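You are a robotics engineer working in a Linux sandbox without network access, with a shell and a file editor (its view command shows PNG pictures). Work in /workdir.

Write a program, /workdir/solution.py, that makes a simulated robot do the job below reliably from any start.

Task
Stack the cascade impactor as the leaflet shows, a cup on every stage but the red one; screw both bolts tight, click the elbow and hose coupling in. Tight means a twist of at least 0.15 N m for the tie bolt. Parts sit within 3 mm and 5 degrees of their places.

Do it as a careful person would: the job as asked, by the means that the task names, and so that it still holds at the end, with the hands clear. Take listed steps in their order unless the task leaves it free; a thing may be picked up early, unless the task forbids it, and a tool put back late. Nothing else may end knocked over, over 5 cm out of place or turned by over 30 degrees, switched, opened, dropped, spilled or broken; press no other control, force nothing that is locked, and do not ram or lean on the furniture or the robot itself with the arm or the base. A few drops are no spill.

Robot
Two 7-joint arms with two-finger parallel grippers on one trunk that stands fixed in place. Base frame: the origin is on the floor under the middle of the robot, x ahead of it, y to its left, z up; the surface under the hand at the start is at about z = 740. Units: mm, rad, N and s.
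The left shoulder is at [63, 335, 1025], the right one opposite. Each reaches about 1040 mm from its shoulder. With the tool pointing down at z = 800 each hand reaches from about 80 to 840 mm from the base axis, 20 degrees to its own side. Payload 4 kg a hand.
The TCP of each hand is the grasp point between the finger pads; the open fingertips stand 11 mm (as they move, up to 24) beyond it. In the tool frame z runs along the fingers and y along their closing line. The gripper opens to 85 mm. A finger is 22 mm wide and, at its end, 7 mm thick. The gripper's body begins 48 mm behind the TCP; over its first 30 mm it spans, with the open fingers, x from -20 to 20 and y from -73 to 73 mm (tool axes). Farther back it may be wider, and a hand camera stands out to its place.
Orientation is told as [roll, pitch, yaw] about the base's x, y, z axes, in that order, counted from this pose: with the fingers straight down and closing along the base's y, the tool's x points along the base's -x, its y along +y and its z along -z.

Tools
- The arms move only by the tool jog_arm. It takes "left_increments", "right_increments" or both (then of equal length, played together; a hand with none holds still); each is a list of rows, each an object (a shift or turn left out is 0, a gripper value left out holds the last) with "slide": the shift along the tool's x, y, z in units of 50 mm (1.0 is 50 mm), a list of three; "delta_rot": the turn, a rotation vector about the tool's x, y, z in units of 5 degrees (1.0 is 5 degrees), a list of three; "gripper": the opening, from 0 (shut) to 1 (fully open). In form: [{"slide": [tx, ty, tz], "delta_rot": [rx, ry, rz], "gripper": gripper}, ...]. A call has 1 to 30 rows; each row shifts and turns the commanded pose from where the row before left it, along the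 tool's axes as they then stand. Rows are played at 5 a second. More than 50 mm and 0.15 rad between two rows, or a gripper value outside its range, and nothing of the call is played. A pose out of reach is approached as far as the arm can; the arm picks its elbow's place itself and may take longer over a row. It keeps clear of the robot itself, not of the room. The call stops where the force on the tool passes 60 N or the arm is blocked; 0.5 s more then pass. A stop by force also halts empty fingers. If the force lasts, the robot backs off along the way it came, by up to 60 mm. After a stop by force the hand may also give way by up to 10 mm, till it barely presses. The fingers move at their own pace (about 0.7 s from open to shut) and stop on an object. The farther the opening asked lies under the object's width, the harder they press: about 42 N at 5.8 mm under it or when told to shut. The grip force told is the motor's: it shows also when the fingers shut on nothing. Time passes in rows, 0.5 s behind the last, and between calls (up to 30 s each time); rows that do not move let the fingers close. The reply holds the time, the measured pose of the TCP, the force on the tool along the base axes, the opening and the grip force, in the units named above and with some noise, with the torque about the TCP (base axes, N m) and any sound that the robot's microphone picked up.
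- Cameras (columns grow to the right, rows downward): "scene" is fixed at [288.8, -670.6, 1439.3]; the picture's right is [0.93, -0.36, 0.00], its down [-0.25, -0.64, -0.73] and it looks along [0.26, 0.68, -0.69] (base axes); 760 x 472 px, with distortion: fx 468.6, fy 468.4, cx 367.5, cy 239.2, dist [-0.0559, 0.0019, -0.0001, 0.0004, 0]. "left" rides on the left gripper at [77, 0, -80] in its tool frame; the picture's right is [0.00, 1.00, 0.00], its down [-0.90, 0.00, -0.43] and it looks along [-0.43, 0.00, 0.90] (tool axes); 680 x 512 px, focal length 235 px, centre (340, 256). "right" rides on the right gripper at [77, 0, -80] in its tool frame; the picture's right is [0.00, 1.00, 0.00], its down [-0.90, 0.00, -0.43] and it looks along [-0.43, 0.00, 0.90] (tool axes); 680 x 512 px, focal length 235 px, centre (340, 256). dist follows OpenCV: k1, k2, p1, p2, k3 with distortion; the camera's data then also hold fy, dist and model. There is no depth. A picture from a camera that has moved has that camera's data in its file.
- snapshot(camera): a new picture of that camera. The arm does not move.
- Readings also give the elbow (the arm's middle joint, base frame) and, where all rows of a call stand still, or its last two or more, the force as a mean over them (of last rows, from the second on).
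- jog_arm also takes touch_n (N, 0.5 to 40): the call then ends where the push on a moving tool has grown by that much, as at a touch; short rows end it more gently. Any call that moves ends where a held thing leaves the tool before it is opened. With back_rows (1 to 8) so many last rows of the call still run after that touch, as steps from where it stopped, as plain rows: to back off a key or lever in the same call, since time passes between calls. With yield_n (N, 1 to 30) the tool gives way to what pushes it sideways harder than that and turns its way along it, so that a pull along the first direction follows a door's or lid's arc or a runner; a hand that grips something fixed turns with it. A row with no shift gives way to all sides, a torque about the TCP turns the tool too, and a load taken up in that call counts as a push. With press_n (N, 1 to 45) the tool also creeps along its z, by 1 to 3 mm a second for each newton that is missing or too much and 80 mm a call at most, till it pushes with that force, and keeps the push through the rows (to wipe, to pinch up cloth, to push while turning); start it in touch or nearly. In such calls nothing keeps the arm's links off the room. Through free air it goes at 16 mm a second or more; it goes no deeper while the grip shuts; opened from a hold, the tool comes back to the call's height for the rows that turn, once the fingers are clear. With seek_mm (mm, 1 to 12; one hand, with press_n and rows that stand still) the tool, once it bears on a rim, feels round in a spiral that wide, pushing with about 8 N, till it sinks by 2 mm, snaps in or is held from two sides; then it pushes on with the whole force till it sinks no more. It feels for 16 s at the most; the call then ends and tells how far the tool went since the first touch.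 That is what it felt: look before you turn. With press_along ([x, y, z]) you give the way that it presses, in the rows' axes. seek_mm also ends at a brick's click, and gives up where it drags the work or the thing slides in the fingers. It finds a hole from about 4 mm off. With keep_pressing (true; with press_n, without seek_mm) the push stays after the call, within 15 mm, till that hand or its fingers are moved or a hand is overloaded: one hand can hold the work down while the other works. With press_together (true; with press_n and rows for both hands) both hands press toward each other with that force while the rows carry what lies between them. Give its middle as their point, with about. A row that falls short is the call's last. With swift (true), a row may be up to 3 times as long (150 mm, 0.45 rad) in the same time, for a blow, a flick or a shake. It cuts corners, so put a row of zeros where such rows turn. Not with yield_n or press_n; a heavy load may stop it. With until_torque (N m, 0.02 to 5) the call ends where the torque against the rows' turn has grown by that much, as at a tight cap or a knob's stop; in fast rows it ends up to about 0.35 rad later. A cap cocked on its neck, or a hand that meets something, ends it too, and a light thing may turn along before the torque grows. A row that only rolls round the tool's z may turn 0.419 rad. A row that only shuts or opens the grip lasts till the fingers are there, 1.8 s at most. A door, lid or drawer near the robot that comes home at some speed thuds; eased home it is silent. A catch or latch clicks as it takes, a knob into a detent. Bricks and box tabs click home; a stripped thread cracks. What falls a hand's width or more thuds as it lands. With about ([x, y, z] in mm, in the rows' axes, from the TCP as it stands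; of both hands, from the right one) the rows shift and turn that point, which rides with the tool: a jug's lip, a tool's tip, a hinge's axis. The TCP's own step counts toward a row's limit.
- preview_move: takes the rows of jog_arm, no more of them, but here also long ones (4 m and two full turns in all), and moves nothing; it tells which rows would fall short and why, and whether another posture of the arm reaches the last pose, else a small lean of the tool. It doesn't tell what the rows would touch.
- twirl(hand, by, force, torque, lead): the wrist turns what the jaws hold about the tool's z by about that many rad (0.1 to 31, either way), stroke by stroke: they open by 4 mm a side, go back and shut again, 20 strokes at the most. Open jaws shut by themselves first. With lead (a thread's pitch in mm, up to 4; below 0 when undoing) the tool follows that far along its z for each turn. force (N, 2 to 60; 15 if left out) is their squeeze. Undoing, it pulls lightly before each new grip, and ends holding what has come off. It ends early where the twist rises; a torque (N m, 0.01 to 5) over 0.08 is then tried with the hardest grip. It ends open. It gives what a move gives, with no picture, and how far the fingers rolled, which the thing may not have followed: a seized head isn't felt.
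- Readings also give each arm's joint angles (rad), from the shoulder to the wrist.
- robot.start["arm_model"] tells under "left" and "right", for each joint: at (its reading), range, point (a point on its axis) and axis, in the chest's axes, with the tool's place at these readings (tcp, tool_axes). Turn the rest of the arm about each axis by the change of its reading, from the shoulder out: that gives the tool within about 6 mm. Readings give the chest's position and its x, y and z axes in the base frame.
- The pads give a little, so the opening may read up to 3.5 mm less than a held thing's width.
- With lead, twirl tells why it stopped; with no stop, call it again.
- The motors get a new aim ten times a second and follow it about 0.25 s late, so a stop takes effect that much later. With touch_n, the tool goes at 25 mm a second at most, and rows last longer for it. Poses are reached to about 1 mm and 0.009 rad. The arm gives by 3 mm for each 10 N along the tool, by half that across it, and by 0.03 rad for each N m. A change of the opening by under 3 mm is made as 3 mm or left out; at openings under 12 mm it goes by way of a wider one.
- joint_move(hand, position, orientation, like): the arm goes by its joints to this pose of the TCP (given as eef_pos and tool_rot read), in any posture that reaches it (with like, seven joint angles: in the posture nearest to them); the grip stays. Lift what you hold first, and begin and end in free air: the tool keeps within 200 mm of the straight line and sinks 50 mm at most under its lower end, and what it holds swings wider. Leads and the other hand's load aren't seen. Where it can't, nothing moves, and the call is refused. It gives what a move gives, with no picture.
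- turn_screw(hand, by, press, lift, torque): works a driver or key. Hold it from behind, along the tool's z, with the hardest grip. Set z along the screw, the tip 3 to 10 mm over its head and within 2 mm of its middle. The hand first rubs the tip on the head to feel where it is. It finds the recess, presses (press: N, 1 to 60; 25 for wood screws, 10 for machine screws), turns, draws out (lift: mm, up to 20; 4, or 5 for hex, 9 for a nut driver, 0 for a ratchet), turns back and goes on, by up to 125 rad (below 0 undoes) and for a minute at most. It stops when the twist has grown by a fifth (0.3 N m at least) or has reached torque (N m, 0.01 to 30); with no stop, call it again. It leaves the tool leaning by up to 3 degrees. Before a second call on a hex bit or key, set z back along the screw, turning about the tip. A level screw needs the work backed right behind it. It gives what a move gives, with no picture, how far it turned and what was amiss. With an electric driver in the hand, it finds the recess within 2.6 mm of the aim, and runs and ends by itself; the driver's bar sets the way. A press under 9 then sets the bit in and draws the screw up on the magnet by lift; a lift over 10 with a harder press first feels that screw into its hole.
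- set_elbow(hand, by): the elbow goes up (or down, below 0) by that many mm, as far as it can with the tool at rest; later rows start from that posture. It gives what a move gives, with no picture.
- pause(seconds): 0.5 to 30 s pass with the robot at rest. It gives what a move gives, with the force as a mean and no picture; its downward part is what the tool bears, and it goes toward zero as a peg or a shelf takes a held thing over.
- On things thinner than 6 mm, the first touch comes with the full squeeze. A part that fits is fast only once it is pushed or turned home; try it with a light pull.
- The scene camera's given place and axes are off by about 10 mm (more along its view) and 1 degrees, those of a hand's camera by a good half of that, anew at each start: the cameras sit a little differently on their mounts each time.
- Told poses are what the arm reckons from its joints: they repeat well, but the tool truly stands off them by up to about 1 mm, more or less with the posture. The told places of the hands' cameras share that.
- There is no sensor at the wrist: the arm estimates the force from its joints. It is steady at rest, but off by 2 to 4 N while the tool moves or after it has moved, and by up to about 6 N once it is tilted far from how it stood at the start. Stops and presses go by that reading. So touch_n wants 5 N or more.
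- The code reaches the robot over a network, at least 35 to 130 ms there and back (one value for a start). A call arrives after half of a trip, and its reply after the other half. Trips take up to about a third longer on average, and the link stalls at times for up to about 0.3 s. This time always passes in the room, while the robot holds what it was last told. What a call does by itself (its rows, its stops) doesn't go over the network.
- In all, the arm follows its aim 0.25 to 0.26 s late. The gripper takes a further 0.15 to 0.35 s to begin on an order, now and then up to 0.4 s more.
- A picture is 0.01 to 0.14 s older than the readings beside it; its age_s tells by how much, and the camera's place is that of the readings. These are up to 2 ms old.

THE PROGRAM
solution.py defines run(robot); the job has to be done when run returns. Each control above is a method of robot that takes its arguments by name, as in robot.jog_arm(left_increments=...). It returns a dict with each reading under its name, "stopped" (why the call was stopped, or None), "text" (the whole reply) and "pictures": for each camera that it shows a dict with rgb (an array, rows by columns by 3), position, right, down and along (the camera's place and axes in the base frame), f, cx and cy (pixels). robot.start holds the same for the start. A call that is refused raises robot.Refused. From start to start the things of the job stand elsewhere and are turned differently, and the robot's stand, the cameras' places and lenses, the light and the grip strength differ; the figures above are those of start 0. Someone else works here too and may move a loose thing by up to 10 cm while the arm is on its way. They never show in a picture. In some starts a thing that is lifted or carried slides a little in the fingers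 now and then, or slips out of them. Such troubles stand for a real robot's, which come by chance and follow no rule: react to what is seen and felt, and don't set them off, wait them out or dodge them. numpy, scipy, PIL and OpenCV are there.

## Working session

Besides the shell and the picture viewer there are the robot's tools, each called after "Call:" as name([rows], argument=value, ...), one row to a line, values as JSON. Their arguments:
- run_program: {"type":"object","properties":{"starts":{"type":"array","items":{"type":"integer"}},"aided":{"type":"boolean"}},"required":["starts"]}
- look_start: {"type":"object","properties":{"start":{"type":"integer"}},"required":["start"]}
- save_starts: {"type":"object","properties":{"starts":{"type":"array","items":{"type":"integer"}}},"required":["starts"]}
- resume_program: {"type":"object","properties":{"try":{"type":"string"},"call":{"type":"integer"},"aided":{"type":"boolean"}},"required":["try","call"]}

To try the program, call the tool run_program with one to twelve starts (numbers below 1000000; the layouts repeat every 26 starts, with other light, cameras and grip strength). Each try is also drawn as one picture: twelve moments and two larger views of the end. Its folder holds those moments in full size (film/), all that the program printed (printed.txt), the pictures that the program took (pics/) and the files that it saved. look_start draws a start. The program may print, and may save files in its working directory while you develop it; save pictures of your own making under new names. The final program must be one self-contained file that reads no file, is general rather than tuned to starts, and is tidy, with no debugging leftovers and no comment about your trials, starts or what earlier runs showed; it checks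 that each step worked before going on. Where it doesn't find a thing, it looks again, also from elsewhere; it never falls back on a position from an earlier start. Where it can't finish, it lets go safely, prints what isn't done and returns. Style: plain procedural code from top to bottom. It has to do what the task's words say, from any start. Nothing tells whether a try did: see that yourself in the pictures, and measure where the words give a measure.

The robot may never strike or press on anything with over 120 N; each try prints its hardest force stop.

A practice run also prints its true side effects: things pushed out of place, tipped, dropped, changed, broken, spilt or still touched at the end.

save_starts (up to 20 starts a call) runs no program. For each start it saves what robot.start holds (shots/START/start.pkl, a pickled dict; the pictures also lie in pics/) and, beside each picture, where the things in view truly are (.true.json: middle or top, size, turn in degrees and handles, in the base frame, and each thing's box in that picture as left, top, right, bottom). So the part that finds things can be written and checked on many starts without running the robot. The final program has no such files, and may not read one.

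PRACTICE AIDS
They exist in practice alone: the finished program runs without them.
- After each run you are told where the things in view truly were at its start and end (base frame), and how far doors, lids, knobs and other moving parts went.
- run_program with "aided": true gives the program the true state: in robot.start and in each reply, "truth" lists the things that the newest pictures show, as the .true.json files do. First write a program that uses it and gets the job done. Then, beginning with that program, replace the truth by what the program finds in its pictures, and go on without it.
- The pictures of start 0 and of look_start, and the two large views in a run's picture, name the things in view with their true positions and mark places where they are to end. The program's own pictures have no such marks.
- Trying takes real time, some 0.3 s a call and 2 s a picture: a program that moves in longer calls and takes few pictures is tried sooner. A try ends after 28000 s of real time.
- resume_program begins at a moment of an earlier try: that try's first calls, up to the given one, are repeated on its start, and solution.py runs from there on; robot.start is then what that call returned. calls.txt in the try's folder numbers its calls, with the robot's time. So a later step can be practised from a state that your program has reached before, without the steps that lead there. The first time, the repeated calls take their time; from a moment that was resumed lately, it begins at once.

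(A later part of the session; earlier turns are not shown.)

Call:
run_program(starts=[13,4,19], aided=true)

```text
start 13: the program ran to its end; ended at 649 s after 340 calls; force stops 0; side effects: none; picture: runs/018_start13/film.png
truly, at the start (base frame, mm): black filter stage middle [508.0, 378.0, 753.0], turned -29.0 degrees; collection cup middle [512.0, 51.0, 746.0], turned -137.0 degrees; purple jet stage middle [562.0, -64.0, 753.0], turned -166.0 degrees; collection cup middle [531.0, -243.0, 746.0], turned 79.0 degrees; blue jet stage middle [620.0, 427.0, 753.0], turned -141.0 degrees; collection cup middle [469.0, -154.0, 746.0], turned -30.0 degrees; green jet stage middle [569.0, 540.0, 753.0], turned -126.0 degrees; collection cup middle [787.0, 121.0, 746.0], turned 33.0 degrees; yellow jet stage middle [543.0, 195.0, 753.0], turned 169.0 degrees; collection cup middle [545.0, -329.0, 746.0], turned 158.0 degrees; orange jet stage middle [750.0, 354.0, 753.0], turned -172.0 degrees; collection cup middle [804.0, 19.0, 746.0], turned -74.0 degrees; red jet stage middle [471.0, 283.0, 753.0], turned -177.0 degrees; inlet cone middle [657.0, 241.0, 769.0], turned 38.0 degrees; tie bolt middle [695.0, -72.0, 838.0], turned -81.0 degrees; tie bolt middle [705.0, -131.0, 838.0], turned -81.0 degrees
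truly, at the end (base frame, mm): black filter stage middle [650.0, 79.0, 782.0], turned -121.0 degrees; purple jet stage middle [650.0, 80.0, 802.0], turned -171.0 degrees; blue jet stage middle [650.0, 80.0, 821.0], turned -158.0 degrees; green jet stage middle [649.0, 80.0, 840.0], turned -172.0 degrees; yellow jet stage middle [649.0, 80.0, 859.0], turned 166.0 degrees; orange jet stage middle [649.0, 79.0, 878.0], turned 159.0 degrees; red jet stage middle [649.0, 80.0, 897.0], turned 151.0 degrees; inlet cone middle [650.0, 80.0, 932.0], turned 90.0 degrees; tie bolt middle [650.0, 126.0, 861.0], turned -75.0 degrees; tie bolt middle [636.0, 32.0, 854.0], turned -75.0 degrees; throat elbow middle [711.0, -242.0, 808.0], turned -81.0 degrees; hose coupling middle [714.0, -186.0, 795.0], turned -81.0 degrees; basket tube middle [650.0, -450.0, 787.0], turned -90.0 degrees; top plate middle [520.0, -540.0, 753.0], turned -78.0 degrees; basket tube middle [650.0, -510.0, 787.0], turned -90.0 degrees; basket tube middle [710.0, -450.0, 787.0], turned -90.0 degrees
t 2 does not stay where it is seen; trying again
      err [ 0.1  0.2 -0.2] [1. 4. 1.] 
bolt 2 t=583.2 right cost 10.0 at [ 703. -133.  947.] [24. 10.]
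    sight bolt 2 r=0.08 moved [-0.3 -5.2  0. ] yaw -0.0 
bolt 2 t=585.1 right cost 10.0 at [ 703. -133.  947.] [24. 10.]
    sight bolt 2 r=0.08 moved [-1.7  2.8  0. ] yaw -0.0 
bolt 2 t=588.0 right cost 10.0 at [ 703. -133.  947.] [24. 10.]
    sight bolt 2 r=0.09 moved [-0.4 -5.   0. ] yaw -0.0 
bolt 2 t=590.6 right cost 10.0 at [ 703. -133.  947.] [24. 10.]
    sight bolt 2 r=0.07 moved [-1.5  0.2  0. ] yaw -0.0 
bolt 2 does not stay where it is seen; trying again
      err [-0.2 -0.2 -0.5] [1. 3. 0.] 
bolt 2 t=597.2 right cost 10.0 at [ 703. -133.  947.] [24. 10.]
    sight bolt 2 r=0.08 moved [-1.6 -2.9  0. ] yaw -0.0 
bolt 2 t=599.1 right cost 10.0 at [ 703. -133.  947.] [24. 10.]
    sight bolt 2 r=0.08 moved [-1.6 -3.3  0. ] yaw 0.0 
bolt 2 t=602.4 right cost 10.0 at [ 703. -133.  947.] [24. 10.]
    sight bolt 2 r=0.08 moved [-1.7 -2.9  0. ] yaw -0.0 
bolt 2 t=605.6 right cost 10.0 at [ 703. -133.  947.] [24. 10.]
    sight bolt 2 r=0.08 moved [-1.7 -2.7  0. ] yaw 0.0 
bolt 2 does not stay where it is seen; trying again
      err [-0.3  0.4 -0.5] [5. 2. 0.] 
bolt 2 t=613.5 right cost 10.0 at [ 703. -133.  947.] [24. 10.]
    sight bolt 2 r=0.08 moved [-1.5 -0.3  0. ] yaw 0.0 
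bolt 2 t=615.5 right cost 10.0 at [ 703. -133.  947.] [24. 10.]
    sight bolt 2 r=0.07 moved [-1.5 -0.1  0. ] yaw 0.0 
bolt 2 t=618.3 right cost 10.0 at [ 703. -133.  947.] [24. 10.]
    sight bolt 2 r=0.08 moved [-1.8  1.7  0. ] yaw -0.0 
bolt 2 t=621.0 right cost 10.0 at [ 703. -133.  947.] [24. 10.]
    sight bolt 2 r=0.08 moved [-1.5 -0.3  0. ] yaw 0.0 
bolt 2 does not stay where it is seen; trying again
      err [-0.1  0.  -0.1] [-2. -1. -0.] 
bolt 2 t=629.5 right cost 10.0 at [ 703. -133.  947.] [24. 10.]
    sight bolt 2 r=0.09 moved [-1.7 -1.4  0. ] yaw 0.0 
bolt 2 t=631.5 right cost 10.0 at [ 703. -133.  947.] [24. 10.]
    sight bolt 2 r=0.08 moved [ 0.1 -6.7  0. ] yaw -0.0 
bolt 2 t=635.0 right cost 10.0 at [ 704. -133.  947.] [24. 10.]
    sight bolt 2 r=0.07 moved [-1.6 -0.5  0. ] yaw 0.0 
bolt 2 t=637.7 right cost 10.0 at [ 702. -123.  947.] [24. 10.]
    sight bolt 2 r=0.09 moved [-1.2 -3.6  0. ] yaw 0.0 
bolt 2 does not stay where it is seen; trying again
      err [-0.5 -0.3  0. ] [-1. -1. -2.] 
Stopped: bolt 2 could not be put in its place. Not done: bolt 2, tighten bolt 1, tighten bolt 2, elbow, coupling.

start 4: the program ran to its end; ended at 555 s after 269 calls; force stops 0; side effects: none; picture: runs/018_start4/film.png
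truly, at the start (base frame, mm): black filter stage middle [567.0, 383.0, 753.0], turned -142.0 degrees; collection cup middle [721.0, -479.0, 746.0], turned 73.0 degrees; purple jet stage middle [663.0, 108.0, 753.0], turned -178.0 degrees; collection cup middle [557.0, -68.0, 746.0], turned 36.0 degrees; blue jet stage middle [598.0, 277.0, 753.0], turned -117.0 degrees; collection cup middle [538.0, -174.0, 746.0], turned 127.0 degrees; green jet stage middle [840.0, -184.0, 753.0], turned -75.0 degrees; collection cup middle [819.0, -416.0, 746.0], turned -121.0 degrees; yellow jet stage middle [809.0, 138.0, 753.0], turned -21.0 degrees; collection cup middle [562.0, -464.0, 746.0], turned -148.0 degrees; orange jet stage middle [550.0, 137.0, 753.0], turned -141.0 degrees; collection cup middle [531.0, -241.0, 746.0], turned -99.0 degrees; red jet stage middle [701.0, 215.0, 753.0], turned -91.0 degrees; inlet cone middle [823.0, 305.0, 769.0], turned 132.0 degrees; tie bolt middle [677.0, -237.0, 838.0], turned -75.0 degrees; tie bolt middle [693.0, -295.0, 838.0], turned -75.0 degrees
truly, at the end (base frame, mm): black filter stage middle [701.0, -70.0, 782.0], turned 89.0 degrees; purple jet stage middle [702.0, -70.0, 802.0], turned -178.0 degrees; blue jet stage middle [702.0, -70.0, 821.0], turned 168.0 degrees; green jet stage middle [703.0, -69.0, 840.0], turned -75.0 degrees; yellow jet stage middle [703.0, -69.0, 859.0], turned -36.0 degrees; orange jet stage middle [704.0, -69.0, 878.0], turned 144.0 degrees; red jet stage middle [705.0, -69.0, 897.0], turned -76.0 degrees; inlet cone middle [705.0, -70.0, 932.0], turned 90.0 degrees; tie bolt middle [676.0, -238.0, 838.0], turned -75.0 degrees; tie bolt middle [693.0, -295.0, 838.0], turned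 -75.0 degrees; throat elbow middle [711.0, -404.0, 808.0], turned -75.0 degrees; hose coupling middle [708.0, -348.0, 795.0], turned -75.0 degrees; parts holder middle [700.0, -319.0, 762.0], turned -75.0 degrees
-0.2 -1.2] [-0.  -0.2 -0. ] | true err [-0.8 -0.4 -1.8] tilt 0 yaw 0.0
    sight cone r=0.00 moved [-0.5 -0.3  0. ] yaw -0.1 | true err [-0.2  0.3 -0.7] tilt 0 yaw 90.0
the place for bolt 1 is not where it was; trying again
  put cost 21.6 at [698. -27. 970.] [45. 15.]
    load steady* r=0.62 n=92 [-0.  -0.1 -0. ] [0. 0. 0.] | true err [-0.3  0.2 -0.6] tilt 0 yaw 0.0
    load slid r=0.64 n=94 [ 0.9 -0.  -2. ] [-0.  0.  0.] | true err [-0.9 -0.5 -2.6] tilt 0 yaw 0.0
    sight cone r=0.00 moved [-0.6 -0.   0. ] yaw -0.0 | true err [-0.3  0.6 -0.7] tilt 0 yaw 90.0
the place for bolt 1 is not where it was; trying again
  put cost 21.6 at [698. -27. 970.] [45. 15.]
    load steady* r=0.62 n=92 [-0.1  0.1 -0. ] [0. 0. 0.] | true err [-0.2  0.2 -0.6] tilt 0 yaw 0.0
    load slid r=0.64 n=93 [ 0.8  0.1 -1.6] [ 0. -0.  0.] | true err [-0.7 -0.4 -2.2] tilt 0 yaw 0.0
    sight cone r=0.00 moved [-0.4 -0.2  0. ] yaw 0.0 | true err [-0.1  0.4 -0.7] tilt 0 yaw 90.0
the place for bolt 1 is not where it was; trying again
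  put cost 21.6 at [698. -27. 970.] [45. 15.]
    load steady* r=0.62 n=92 [ 0. -0. -0.] [0. 0. 0.] | true err [-0.2  0.2 -0.6] tilt 0 yaw 0.0
    load slid r=0.65 n=94 [ 0.9  0.  -2.3] [ 0.   0.1 -0. ] | true err [-0.9 -0.5 -2.9] tilt 0 yaw 0.0
    sight cone r=0.00 moved [-0.4 -0.2  0. ] yaw -2.4 | true err [-0.1  0.4 -0.7] tilt 0 yaw 90.0
the place for bolt 1 is not where it was; trying again
  put cost 21.6 at [698. -27. 970.] [45. 15.]
    load steady* r=0.63 n=93 [ 0.3 -0.1 -0. ] [0. 0. 0.] | true err [-0.4 -0.  -0.6] tilt 0 yaw 0.0
    load slid r=0.64 n=93 [ 1.2 -0.1 -1.2] [-0.  -0.1 -0. ] | true err [-0.9 -0.5 -1.8] tilt 0 yaw 0.0
    sight cone r=0.00 moved [-0.8 -0.4  0. ] yaw 0.1 | true err [-0.5  0.3 -0.7] tilt 0 yaw 90.0
the place for bolt 1 is not where it was; trying again
  put cost 21.5 at [698. -27. 970.] [45. 15.]
    load steady* r=0.63 n=92 [-0. -0. -0.] [0. 0. 0.] | true err [-0.4  0.  -0.5] tilt 0 yaw 0.0
    load slid r=0.65 n=93 [ 0.8  0.  -0.6] [ 0.  -0.2 -0. ] | true err [-0.8 -0.4 -1.2] tilt 0 yaw 0.0
    sight cone r=0.00 moved [-0.8 -0.4  0. ] yaw 0.1 | true err [-0.5  0.3 -0.7] tilt 0 yaw 90.0
the place for bolt 1 is not where it was; trying again
Stopped: bolt 1 could not be put in its place. Not done: bolt 1, bolt 2, tighten bolt 1, tighten bolt 2, elbow, coupling.
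      err [-0.5  0.1  0.2] [1. 2. 1.] 
      err [0.4 0.  1.8] [-2.  1.  0.] 
    end [ 0.4  0.  -0.2] [-1.  -0.1  5.7]
      err [0.  0.2 0. ] [-2.  1.  0.]

start 19: the program ran to its end; ended at 692 s after 361 calls; force stops 0; side effects: none; picture: runs/018_start19/film.png
truly, at the start (base frame, mm): black filter stage middle [537.0, 238.0, 753.0], turned 3.0 degrees; collection cup middle [564.0, -527.0, 746.0], turned -162.0 degrees; purple jet stage middle [779.0, -72.0, 753.0], turned 145.0 degrees; collection cup middle [789.0, -212.0, 746.0], turned -25.0 degrees; blue jet stage middle [519.0, 350.0, 753.0], turned -139.0 degrees; collection cup middle [536.0, -306.0, 746.0], turned -137.0 degrees; green jet stage middle [582.0, 114.0, 753.0], turned -110.0 degrees; collection cup middle [515.0, -201.0, 746.0], turned -165.0 degrees; yellow jet stage middle [481.0, -106.0, 753.0], turned 129.0 degrees; collection cup middle [504.0, 84.0, 746.0], turned -96.0 degrees; orange jet stage middle [760.0, 287.0, 753.0], turned -58.0 degrees; collection cup middle [874.0, -374.0, 746.0], turned 69.0 degrees; red jet stage middle [650.0, 276.0, 753.0], turned 141.0 degrees; inlet cone middle [718.0, 132.0, 769.0], turned -26.0 degrees; tie bolt middle [687.0, -207.0, 838.0], turned -104.0 degrees; tie bolt middle [672.0, -265.0, 838.0], turned -104.0 degrees
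truly, at the end (base frame, mm): black filter stage middle [650.0, -70.0, 782.0], turned -117.0 degrees; purple jet stage middle [651.0, -70.0, 802.0], turned 159.0 degrees; blue jet stage middle [651.0, -70.0, 821.0], turned 116.0 degrees; green jet stage middle [650.0, -70.0, 840.0], turned -127.0 degrees; yellow jet stage middle [649.0, -69.0, 859.0], turned 125.0 degrees; orange jet stage middle [649.0, -70.0, 878.0], turned -91.0 degrees; red jet stage middle [648.0, -70.0, 897.0], turned 76.0 degrees; inlet cone middle [648.0, -70.0, 932.0], turned -93.0 degrees; tie bolt middle [650.0, -24.0, 861.0], turned -150.0 degrees; tie bolt middle [807.0, -78.0, 748.0], turned 151.0 degrees; throat elbow middle [634.0, -369.0, 808.0], turned -104.0 degrees; hose coupling middle [659.0, -319.0, 795.0], turned -104.0 degrees; parts holder middle [666.0, -290.0, 762.0], turned -104.0 degrees
0. ] yaw -0.0 
bolt 2 does not stay where it is seen; trying again
      err [-0.2  0.4 -0.4] [-0.  0. -1.] 
bolt 2 t=627.9 right cost 8.5 at [ 670. -265.  946.] [ 1. 10.]
    sight bolt 2 r=0.10 moved [-2.  -3.7  0. ] yaw -0.0 
bolt 2 t=629.8 right cost 8.5 at [ 670. -265.  946.] [ 1. 10.]
    sight bolt 2 r=0.09 moved [-1.8 -3.9  0. ] yaw 0.0 
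bolt 2 t=633.0 right cost 8.5 at [ 670. -265.  946.] [ 1. 10.]
    sight bolt 2 r=0.09 moved [ 2.8 -2.9  0. ] yaw 0.0 
bolt 2 t=635.8 right cost 8.5 at [ 670. -265.  946.] [ 1. 10.]
    sight bolt 2 r=0.10 moved [ 2.5 -3.2  0. ] yaw 0.0 
bolt 2 does not stay where it is seen; trying again
      err [ 0.1 -0.1 -0.1] [-0.  0. -1.] 
bolt 2 t=644.4 right cost 8.5 at [ 671. -265.  946.] [ 1. 10.]
    sight bolt 2 r=0.11 moved [ 2.4 -3.2  0. ] yaw -0.0 
bolt 2 t=646.3 right cost 8.5 at [ 673. -256.  946.] [ 1. 10.]
    sight bolt 2 r=0.10 moved [0.5 6.  0. ] yaw -0.0 
bolt 2 t=649.8 right cost 8.5 at [ 670. -265.  946.] [ 1. 10.]
    sight bolt 2 r=0.11 moved [-1.6 -1.9  0. ] yaw -0.0 
bolt 2 t=652.9 right cost 8.5 at [ 673. -257.  946.] [ 1. 10.]
    sight bolt 2 r=0.11 moved [0.4 6.6 0. ] yaw -0.0 
bolt 2 does not stay where it is seen; trying again
      err [-0.1 -0.  -0.1] [-0.  0. -1.] 
bolt 2 t=660.8 right cost 8.5 at [ 670. -265.  946.] [ 1. 10.]
    sight bolt 2 r=0.10 moved [-1.7 -2.9  0. ] yaw -0.0 
bolt 2 t=662.8 right cost 8.5 at [ 670. -265.  946.] [ 1. 10.]
    sight bolt 2 r=0.10 moved [ 2.4 -3.1  0. ] yaw 0.0 
bolt 2 t=664.9 right cost 8.5 at [ 670. -265.  946.] [ 1. 10.]
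    sight bolt 2 r=0.10 moved [ 2.5 -3.2  0. ] yaw 0.0 
bolt 2 t=667.5 right cost 8.5 at [ 670. -265.  946.] [ 1. 10.]
    sight bolt 2 r=0.10 moved [-1.7 -2.   0. ] yaw 0.0 
bolt 2 does not stay where it is seen; trying again
      err [0.3 0.1 0.1] [-0.  0. -0.] 
bolt 2 t=674.6 right cost 8.5 at [ 670. -265.  946.] [ 1. 10.]
    sight bolt 2 r=0.08 moved [-0.2  2.7  0. ] yaw -0.0 
bolt 2 t=676.5 right cost 8.5 at [ 670. -265.  946.] [ 1. 10.]
    sight bolt 2 r=0.09 moved [ 2.4 -2.9  0. ] yaw -0.0 
bolt 2 t=679.2 right cost 8.5 at [ 670. -265.  946.] [ 1. 10.]
    sight bolt 2 r=0.09 moved [-1.6 -1.8  0. ] yaw -0.0 
bolt 2 t=681.6 right cost 8.5 at [ 670. -265.  946.] [ 1. 10.]
    sight bolt 2 r=0.09 moved [-2.2 -3.3  0. ] yaw 0.0 
bolt 2 does not stay where it is seen; trying again
      err [0.3 0.1 0.2] [-0.  0.  8.] 
Stopped: bolt 2 could not be put in its place. Not done: bolt 2, tighten bolt 1, tighten bolt 2, elbow, coupling.
```

```bash
cd /workdir; ls -d --time-style=full-iso -l runs/018*/printed.txt
```

```text
-rw-r--r-- 1 agent agent 20091 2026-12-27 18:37:25.485648949 +0000 runs/018_start13/printed.txt
-rw-r--r-- 1 agent agent 21766 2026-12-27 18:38:14.317646756 +0000 runs/018_start19/printed.txt
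-rw-r--r-- 1 agent agent 17666 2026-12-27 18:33:56.469658336 +0000 runs/018_start4/printed.txt
```

```bash
cd /workdir; for s in 13 19; do echo == $s; sed -n '/^bolt 1 t/,$p' runs/018_start$s/printed.txt | head -42 | cut -c1-170; done; echo; grep -n "trying\|slid\*\|resync\|colour\|heard\|way cost" runs/018*/printed.txt | grep -v "bolt 2 does not stay" | cut -c9-200
```

```text
== 13
bolt 1 t=482.8 left cost 17.7 at [692. -70. 947.] [-36.  20.]
    sight bolt 1 r=0.66 moved [-1.3  0.   0. ] yaw -0.0 | true err [-0.4 -0.4 -0.1] tilt 0 yaw -81.0
      err [-0.   0.6 -0.8] [ 1. -3.  2.] 
      err [ 0.3 -0.2  0.1] [ 1. -3.  2.] 
    end [ 0.3 -0.2  0.1] [-1.2  0.1  0.4]
    gap 24.0 q [ 0.45  0.92 -0.29  0.81  0.25  1.08 -0.05]
      err [-0.2  0.1  0.5] [ 1. -3.  2.] 
  put cost 16.2 at [646. 128. 970.] [-30.  20.]
    load steady* r=0.65 n=81 [-0.4  0.1 -0. ] [0. 0. 0.] | true err [-0.3 -0.5  0.2] tilt 0 yaw -75.0
    load slid r=0.70 n=83 [ 0.6  0.1 -2.8] [ 0. -0. -0.] | true err [-1.1 -0.  -2.6] tilt 0 yaw -75.0
    sight cone r=0.62 moved [-0.3 -0.2  0. ] yaw 0.1 | true err [ 0.3 -0.1 -0.1] tilt 0 yaw 90.0
    sight base r=0.65 moved [ 0.6 -1.2  0. ] yaw 0.2 
      err [ 1.1 -0.3 -0. ] [1. 3. 2.] 
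      err [ 0.4  0.3 -0.5] [1. 3. 2.] 
      err [ 0.3 -0.1 -0.3] [1. 3. 2.] 
      err [ 0.5 -0.4  4. ] [0. 0. 1.] 
    end [ 0.5 -0.4 -0. ] [-2.6  1.9  4.9]
      err [ 0.1  0.  -0.2] [1. 2. 2.] 
    sight bolt 1 r=0.67 moved [ 0.5 -0.6  0. ] yaw 0.0 | true err [-0.1 -0.8 -0.1] tilt 0 yaw -75.0
bolt 2 t=510.6 right cost 9.7 at [ 703. -133.  947.] [24. 10.]
    sight bolt 2 r=0.70 moved [-0.5 -0.3  0. ] yaw -0.0 | true err [ 0.  -0.9 -0.1] tilt 0 yaw -81.0
      err [-0.2  0.2  0.1] [-3. -4. -2.] 
      err [0.5 0.1 0.1] [ 3.  3. -3.] 
    end [0.5 0.1 0.1] [-0.2 -0.9 -0.6]
    gap 24.0 q [ 0.32  0.83  0.1   0.92 -0.11  1.22  0.18]
      err [-0.1  0.4 -0.7] [ 5.  4. -3.] 
  put cost 9.9 at [648.  33. 970.] [30. 10.]
    load steady* r=0.60 n=106 [-0.1  0.9  0. ] [0. 0. 0.] | true err [ 0.6 -0.6 -0.4] tilt 0 yaw -75.0
    load slid r=0.57 n=98 [13.1  0.7  1.4] [-0.  -4.4 -0. ] | true err [-4.7 -3.4  0.7] tilt 0 yaw -75.0
    sight cone r=0.44 moved [-0.8 -0.1  0. ] yaw -1.0 | true err [ 0.4 -1.2 -0.1] tilt 0 yaw 94.0
    sight base r=0.59 moved [ 1.5 -0.4  0. ] yaw -0.0 
      err [ 0.4 -0.1 -0.1] [ 1. -2. -2.] 
      err [ 1.8 -5.6 -1. ] [-17.  -2.  -4.] 
      err [ 2.7 -6.9  2.4] [-17.  -6.  -7.] 
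    resync right [ 2.7 -6.9  2.4] [-0.017 -0.006 -0.007]
      err [-1.7  2.5  1.3] [5. 4. 7.] 
    end [-1.7  2.5 -2.7] [-0.6 -7.3  3.2]
      err [-3.   6.8 -1.9] [18.  1.  8.] 
    resync right [-3.   6.8 -1.9] [0.018 0.001 0.008]
    sight bolt 2 r=0.29 moved [-6.6  0.6  0. ] yaw 0.0 | true err [6.7 2.4 6.9] tilt 1 yaw -75.0
bolt 2 is not seen in its place; trying again
      err [ 0.5  0.  -0.1] [0. 0. 0.] 
== 19
bolt 1 t=543.7 right cost 14.6 at [ 685. -209.  947.] [31. 15.]
    sight bolt 1 r=0.61 moved [-1.4 -0.3  0. ] yaw 0.0 | true err [-0.6 -0.1 -0.6] tilt 0 yaw -104.0
      err [ 0.   0.1 -0.7] [-4. -0. -3.] 
      err [ 0.1  0.  -0.3] [-4. -0. -3.] 
    end [ 0.1  0.  -0.3] [ 0.8 -1.7  2.6]
    gap 24.0 q [ 0.26  0.69  0.23  1.23 -0.3   1.02  0.56]
      err [ 0.6 -0.5 -0.3] [-2.  4. -4.] 
  put cost 14.0 at [647. -23. 969.] [-15.  15.]
    load steady* r=0.66 n=101 [-0.7 -0.3 -0. ] [0. 0. 0.] | true err [-0.2 -0.3 -0.9] tilt 0 yaw -150.0
    load slid r=0.70 n=97 [ 1.  -0.3 -0. ] [ 0.  -0.6 -0. ] | true err [-1.  -0.1 -1. ] tilt 0 yaw -150.0
    sight cone r=0.63 moved [ 0.  -0.8  0. ] yaw 0.1 | true err [ 0.8  0.1 -0.6] tilt 0 yaw -90.0
    sight base r=0.67 moved [ 0.3 -1.2  0. ] yaw 0.6 
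      err [ 0.1 -0.4 -0.7] [-1.  0.  1.] 
      err [ 0.6 -0.4 -0. ] [-1.  0. -1.] 
      err [0.3 0.4 0.4] [-1.  0.  1.] 
      err [-0.3 -0.1  3.6] [-2. -0. -0.] 
    end [-0.3 -0.1 -0.4] [-2.3 -1.5  5.7]
      err [ 0.2 -0.2 -0.6] [-2.  1. -0.] 
    sight bolt 1 r=0.62 moved [-0.3 -0.4  0. ] yaw 0.0 | true err [ 0.2 -0.2 -0.6] tilt 0 yaw -150.0
bolt 2 t=576.3 right cost 8.4 at [ 671. -265.  946.] [ 1. 10.]
    sight bolt 2 r=0.72 moved [-1.2  0.1  0. ] yaw 0.0 | true err [-0.2  0.1 -0.6] tilt 0 yaw -104.0
      err [ 0.6 -0.3 -0.5] [2. 4. 4.] 
      err [ 0.8 -0.2  0. ] [2. 4. 4.] 
    end [ 0.8 -0.2  0. ] [0.8 1.  3.9]
    gap 24.0 q [ 0.29  0.68  0.33  1.24 -0.22  1.08  0.05]
      err [ 0.2 -0.5  0.4] [-3. -2. -4.] 
  put cost 8.4 at [ 649. -117.  969.] [30. 10.]
    load steady* r=0.66 n=106 [-0.5 -0.3 -0. ] [0. 0. 0.] | true err [-0.3  0.5  0.2] tilt 0 yaw -75.0
    load slid r=0.70 n=107 [ 1.6 -0.3 -0.9] [ 0.  -0.5 -0. ] | true err [-1.4 -0.1 -0.8] tilt 0 yaw -75.0
    sight cone r=0.45 moved [-1.9  0.6  0. ] yaw -1.4 | true err [-1.1  0.7 -0.6] tilt 0 yaw -87.0
    sight base r=0.62 moved [-0.6  0.6  0. ] yaw 0.1 
      err [ 0.3  0.1 -0.8] [-0.  0. -3.] 
      err [ 0.8 -4.1 -0.1] [-13.  -1.  -5.] 
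      err [ 1.6 -4.   1.8] [-10.  -4.  -5.] 
      err [ 1.2 -3.6  2.5] [-10.  -4.  -3.] 
    end [ 1.2 -3.6 -1.5] [ 1.  -5.1  4.1]
     ['heard: thud']
      err [ 0.   0.8 -1.1] [-0.  0. -3.] 
    sight bolt 2 r=0.16 moved [5.1 2.6 0. ] yaw 0.0 
bolt 2 is not seen in its place; trying again
      err [ 0.3  0.5 -0.6] [-0.  0. -2.] 
bolt 2 t=607.8 right cost 10.3 at [ 650. -118.  969.] [90. 10.]

_start13/printed.txt:276:    resync right [ 2.7 -6.9  2.4] [-0.017 -0.006 -0.007]
_start13/printed.txt:280:    resync right [-3.   6.8 -1.9] [0.018 0.001 0.008]
_start13/printed.txt:282:bolt 2 is not seen in its place; trying again
_start19/printed.txt:78:blue slipped out of the fingers; trying again
_start19/printed.txt:105:cup 3 slipped out of the fingers; trying again
_start19/printed.txt:147:cup 2 slipped out of the fingers; trying again
_start19/printed.txt:257:cone slipped out of the fingers; trying again
_start19/printed.txt:312:     ['heard: thud']
_start19/printed.txt:315:bolt 2 is not seen in its place; trying again
_start4/printed.txt:253:the place for bolt 1 is not where it was; trying again
_start4/printed.txt:258:the place for bolt 1 is not where it was; trying again
_start4/printed.txt:263:the place for bolt 1 is not where it was; trying again
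_start4/printed.txt:268:the place for bolt 1 is not where it was; trying again
_start4/printed.txt:273:the place for bolt 1 is not where it was; trying again
_start4/printed.txt:278:the place for bolt 1 is not where it was; trying again
```

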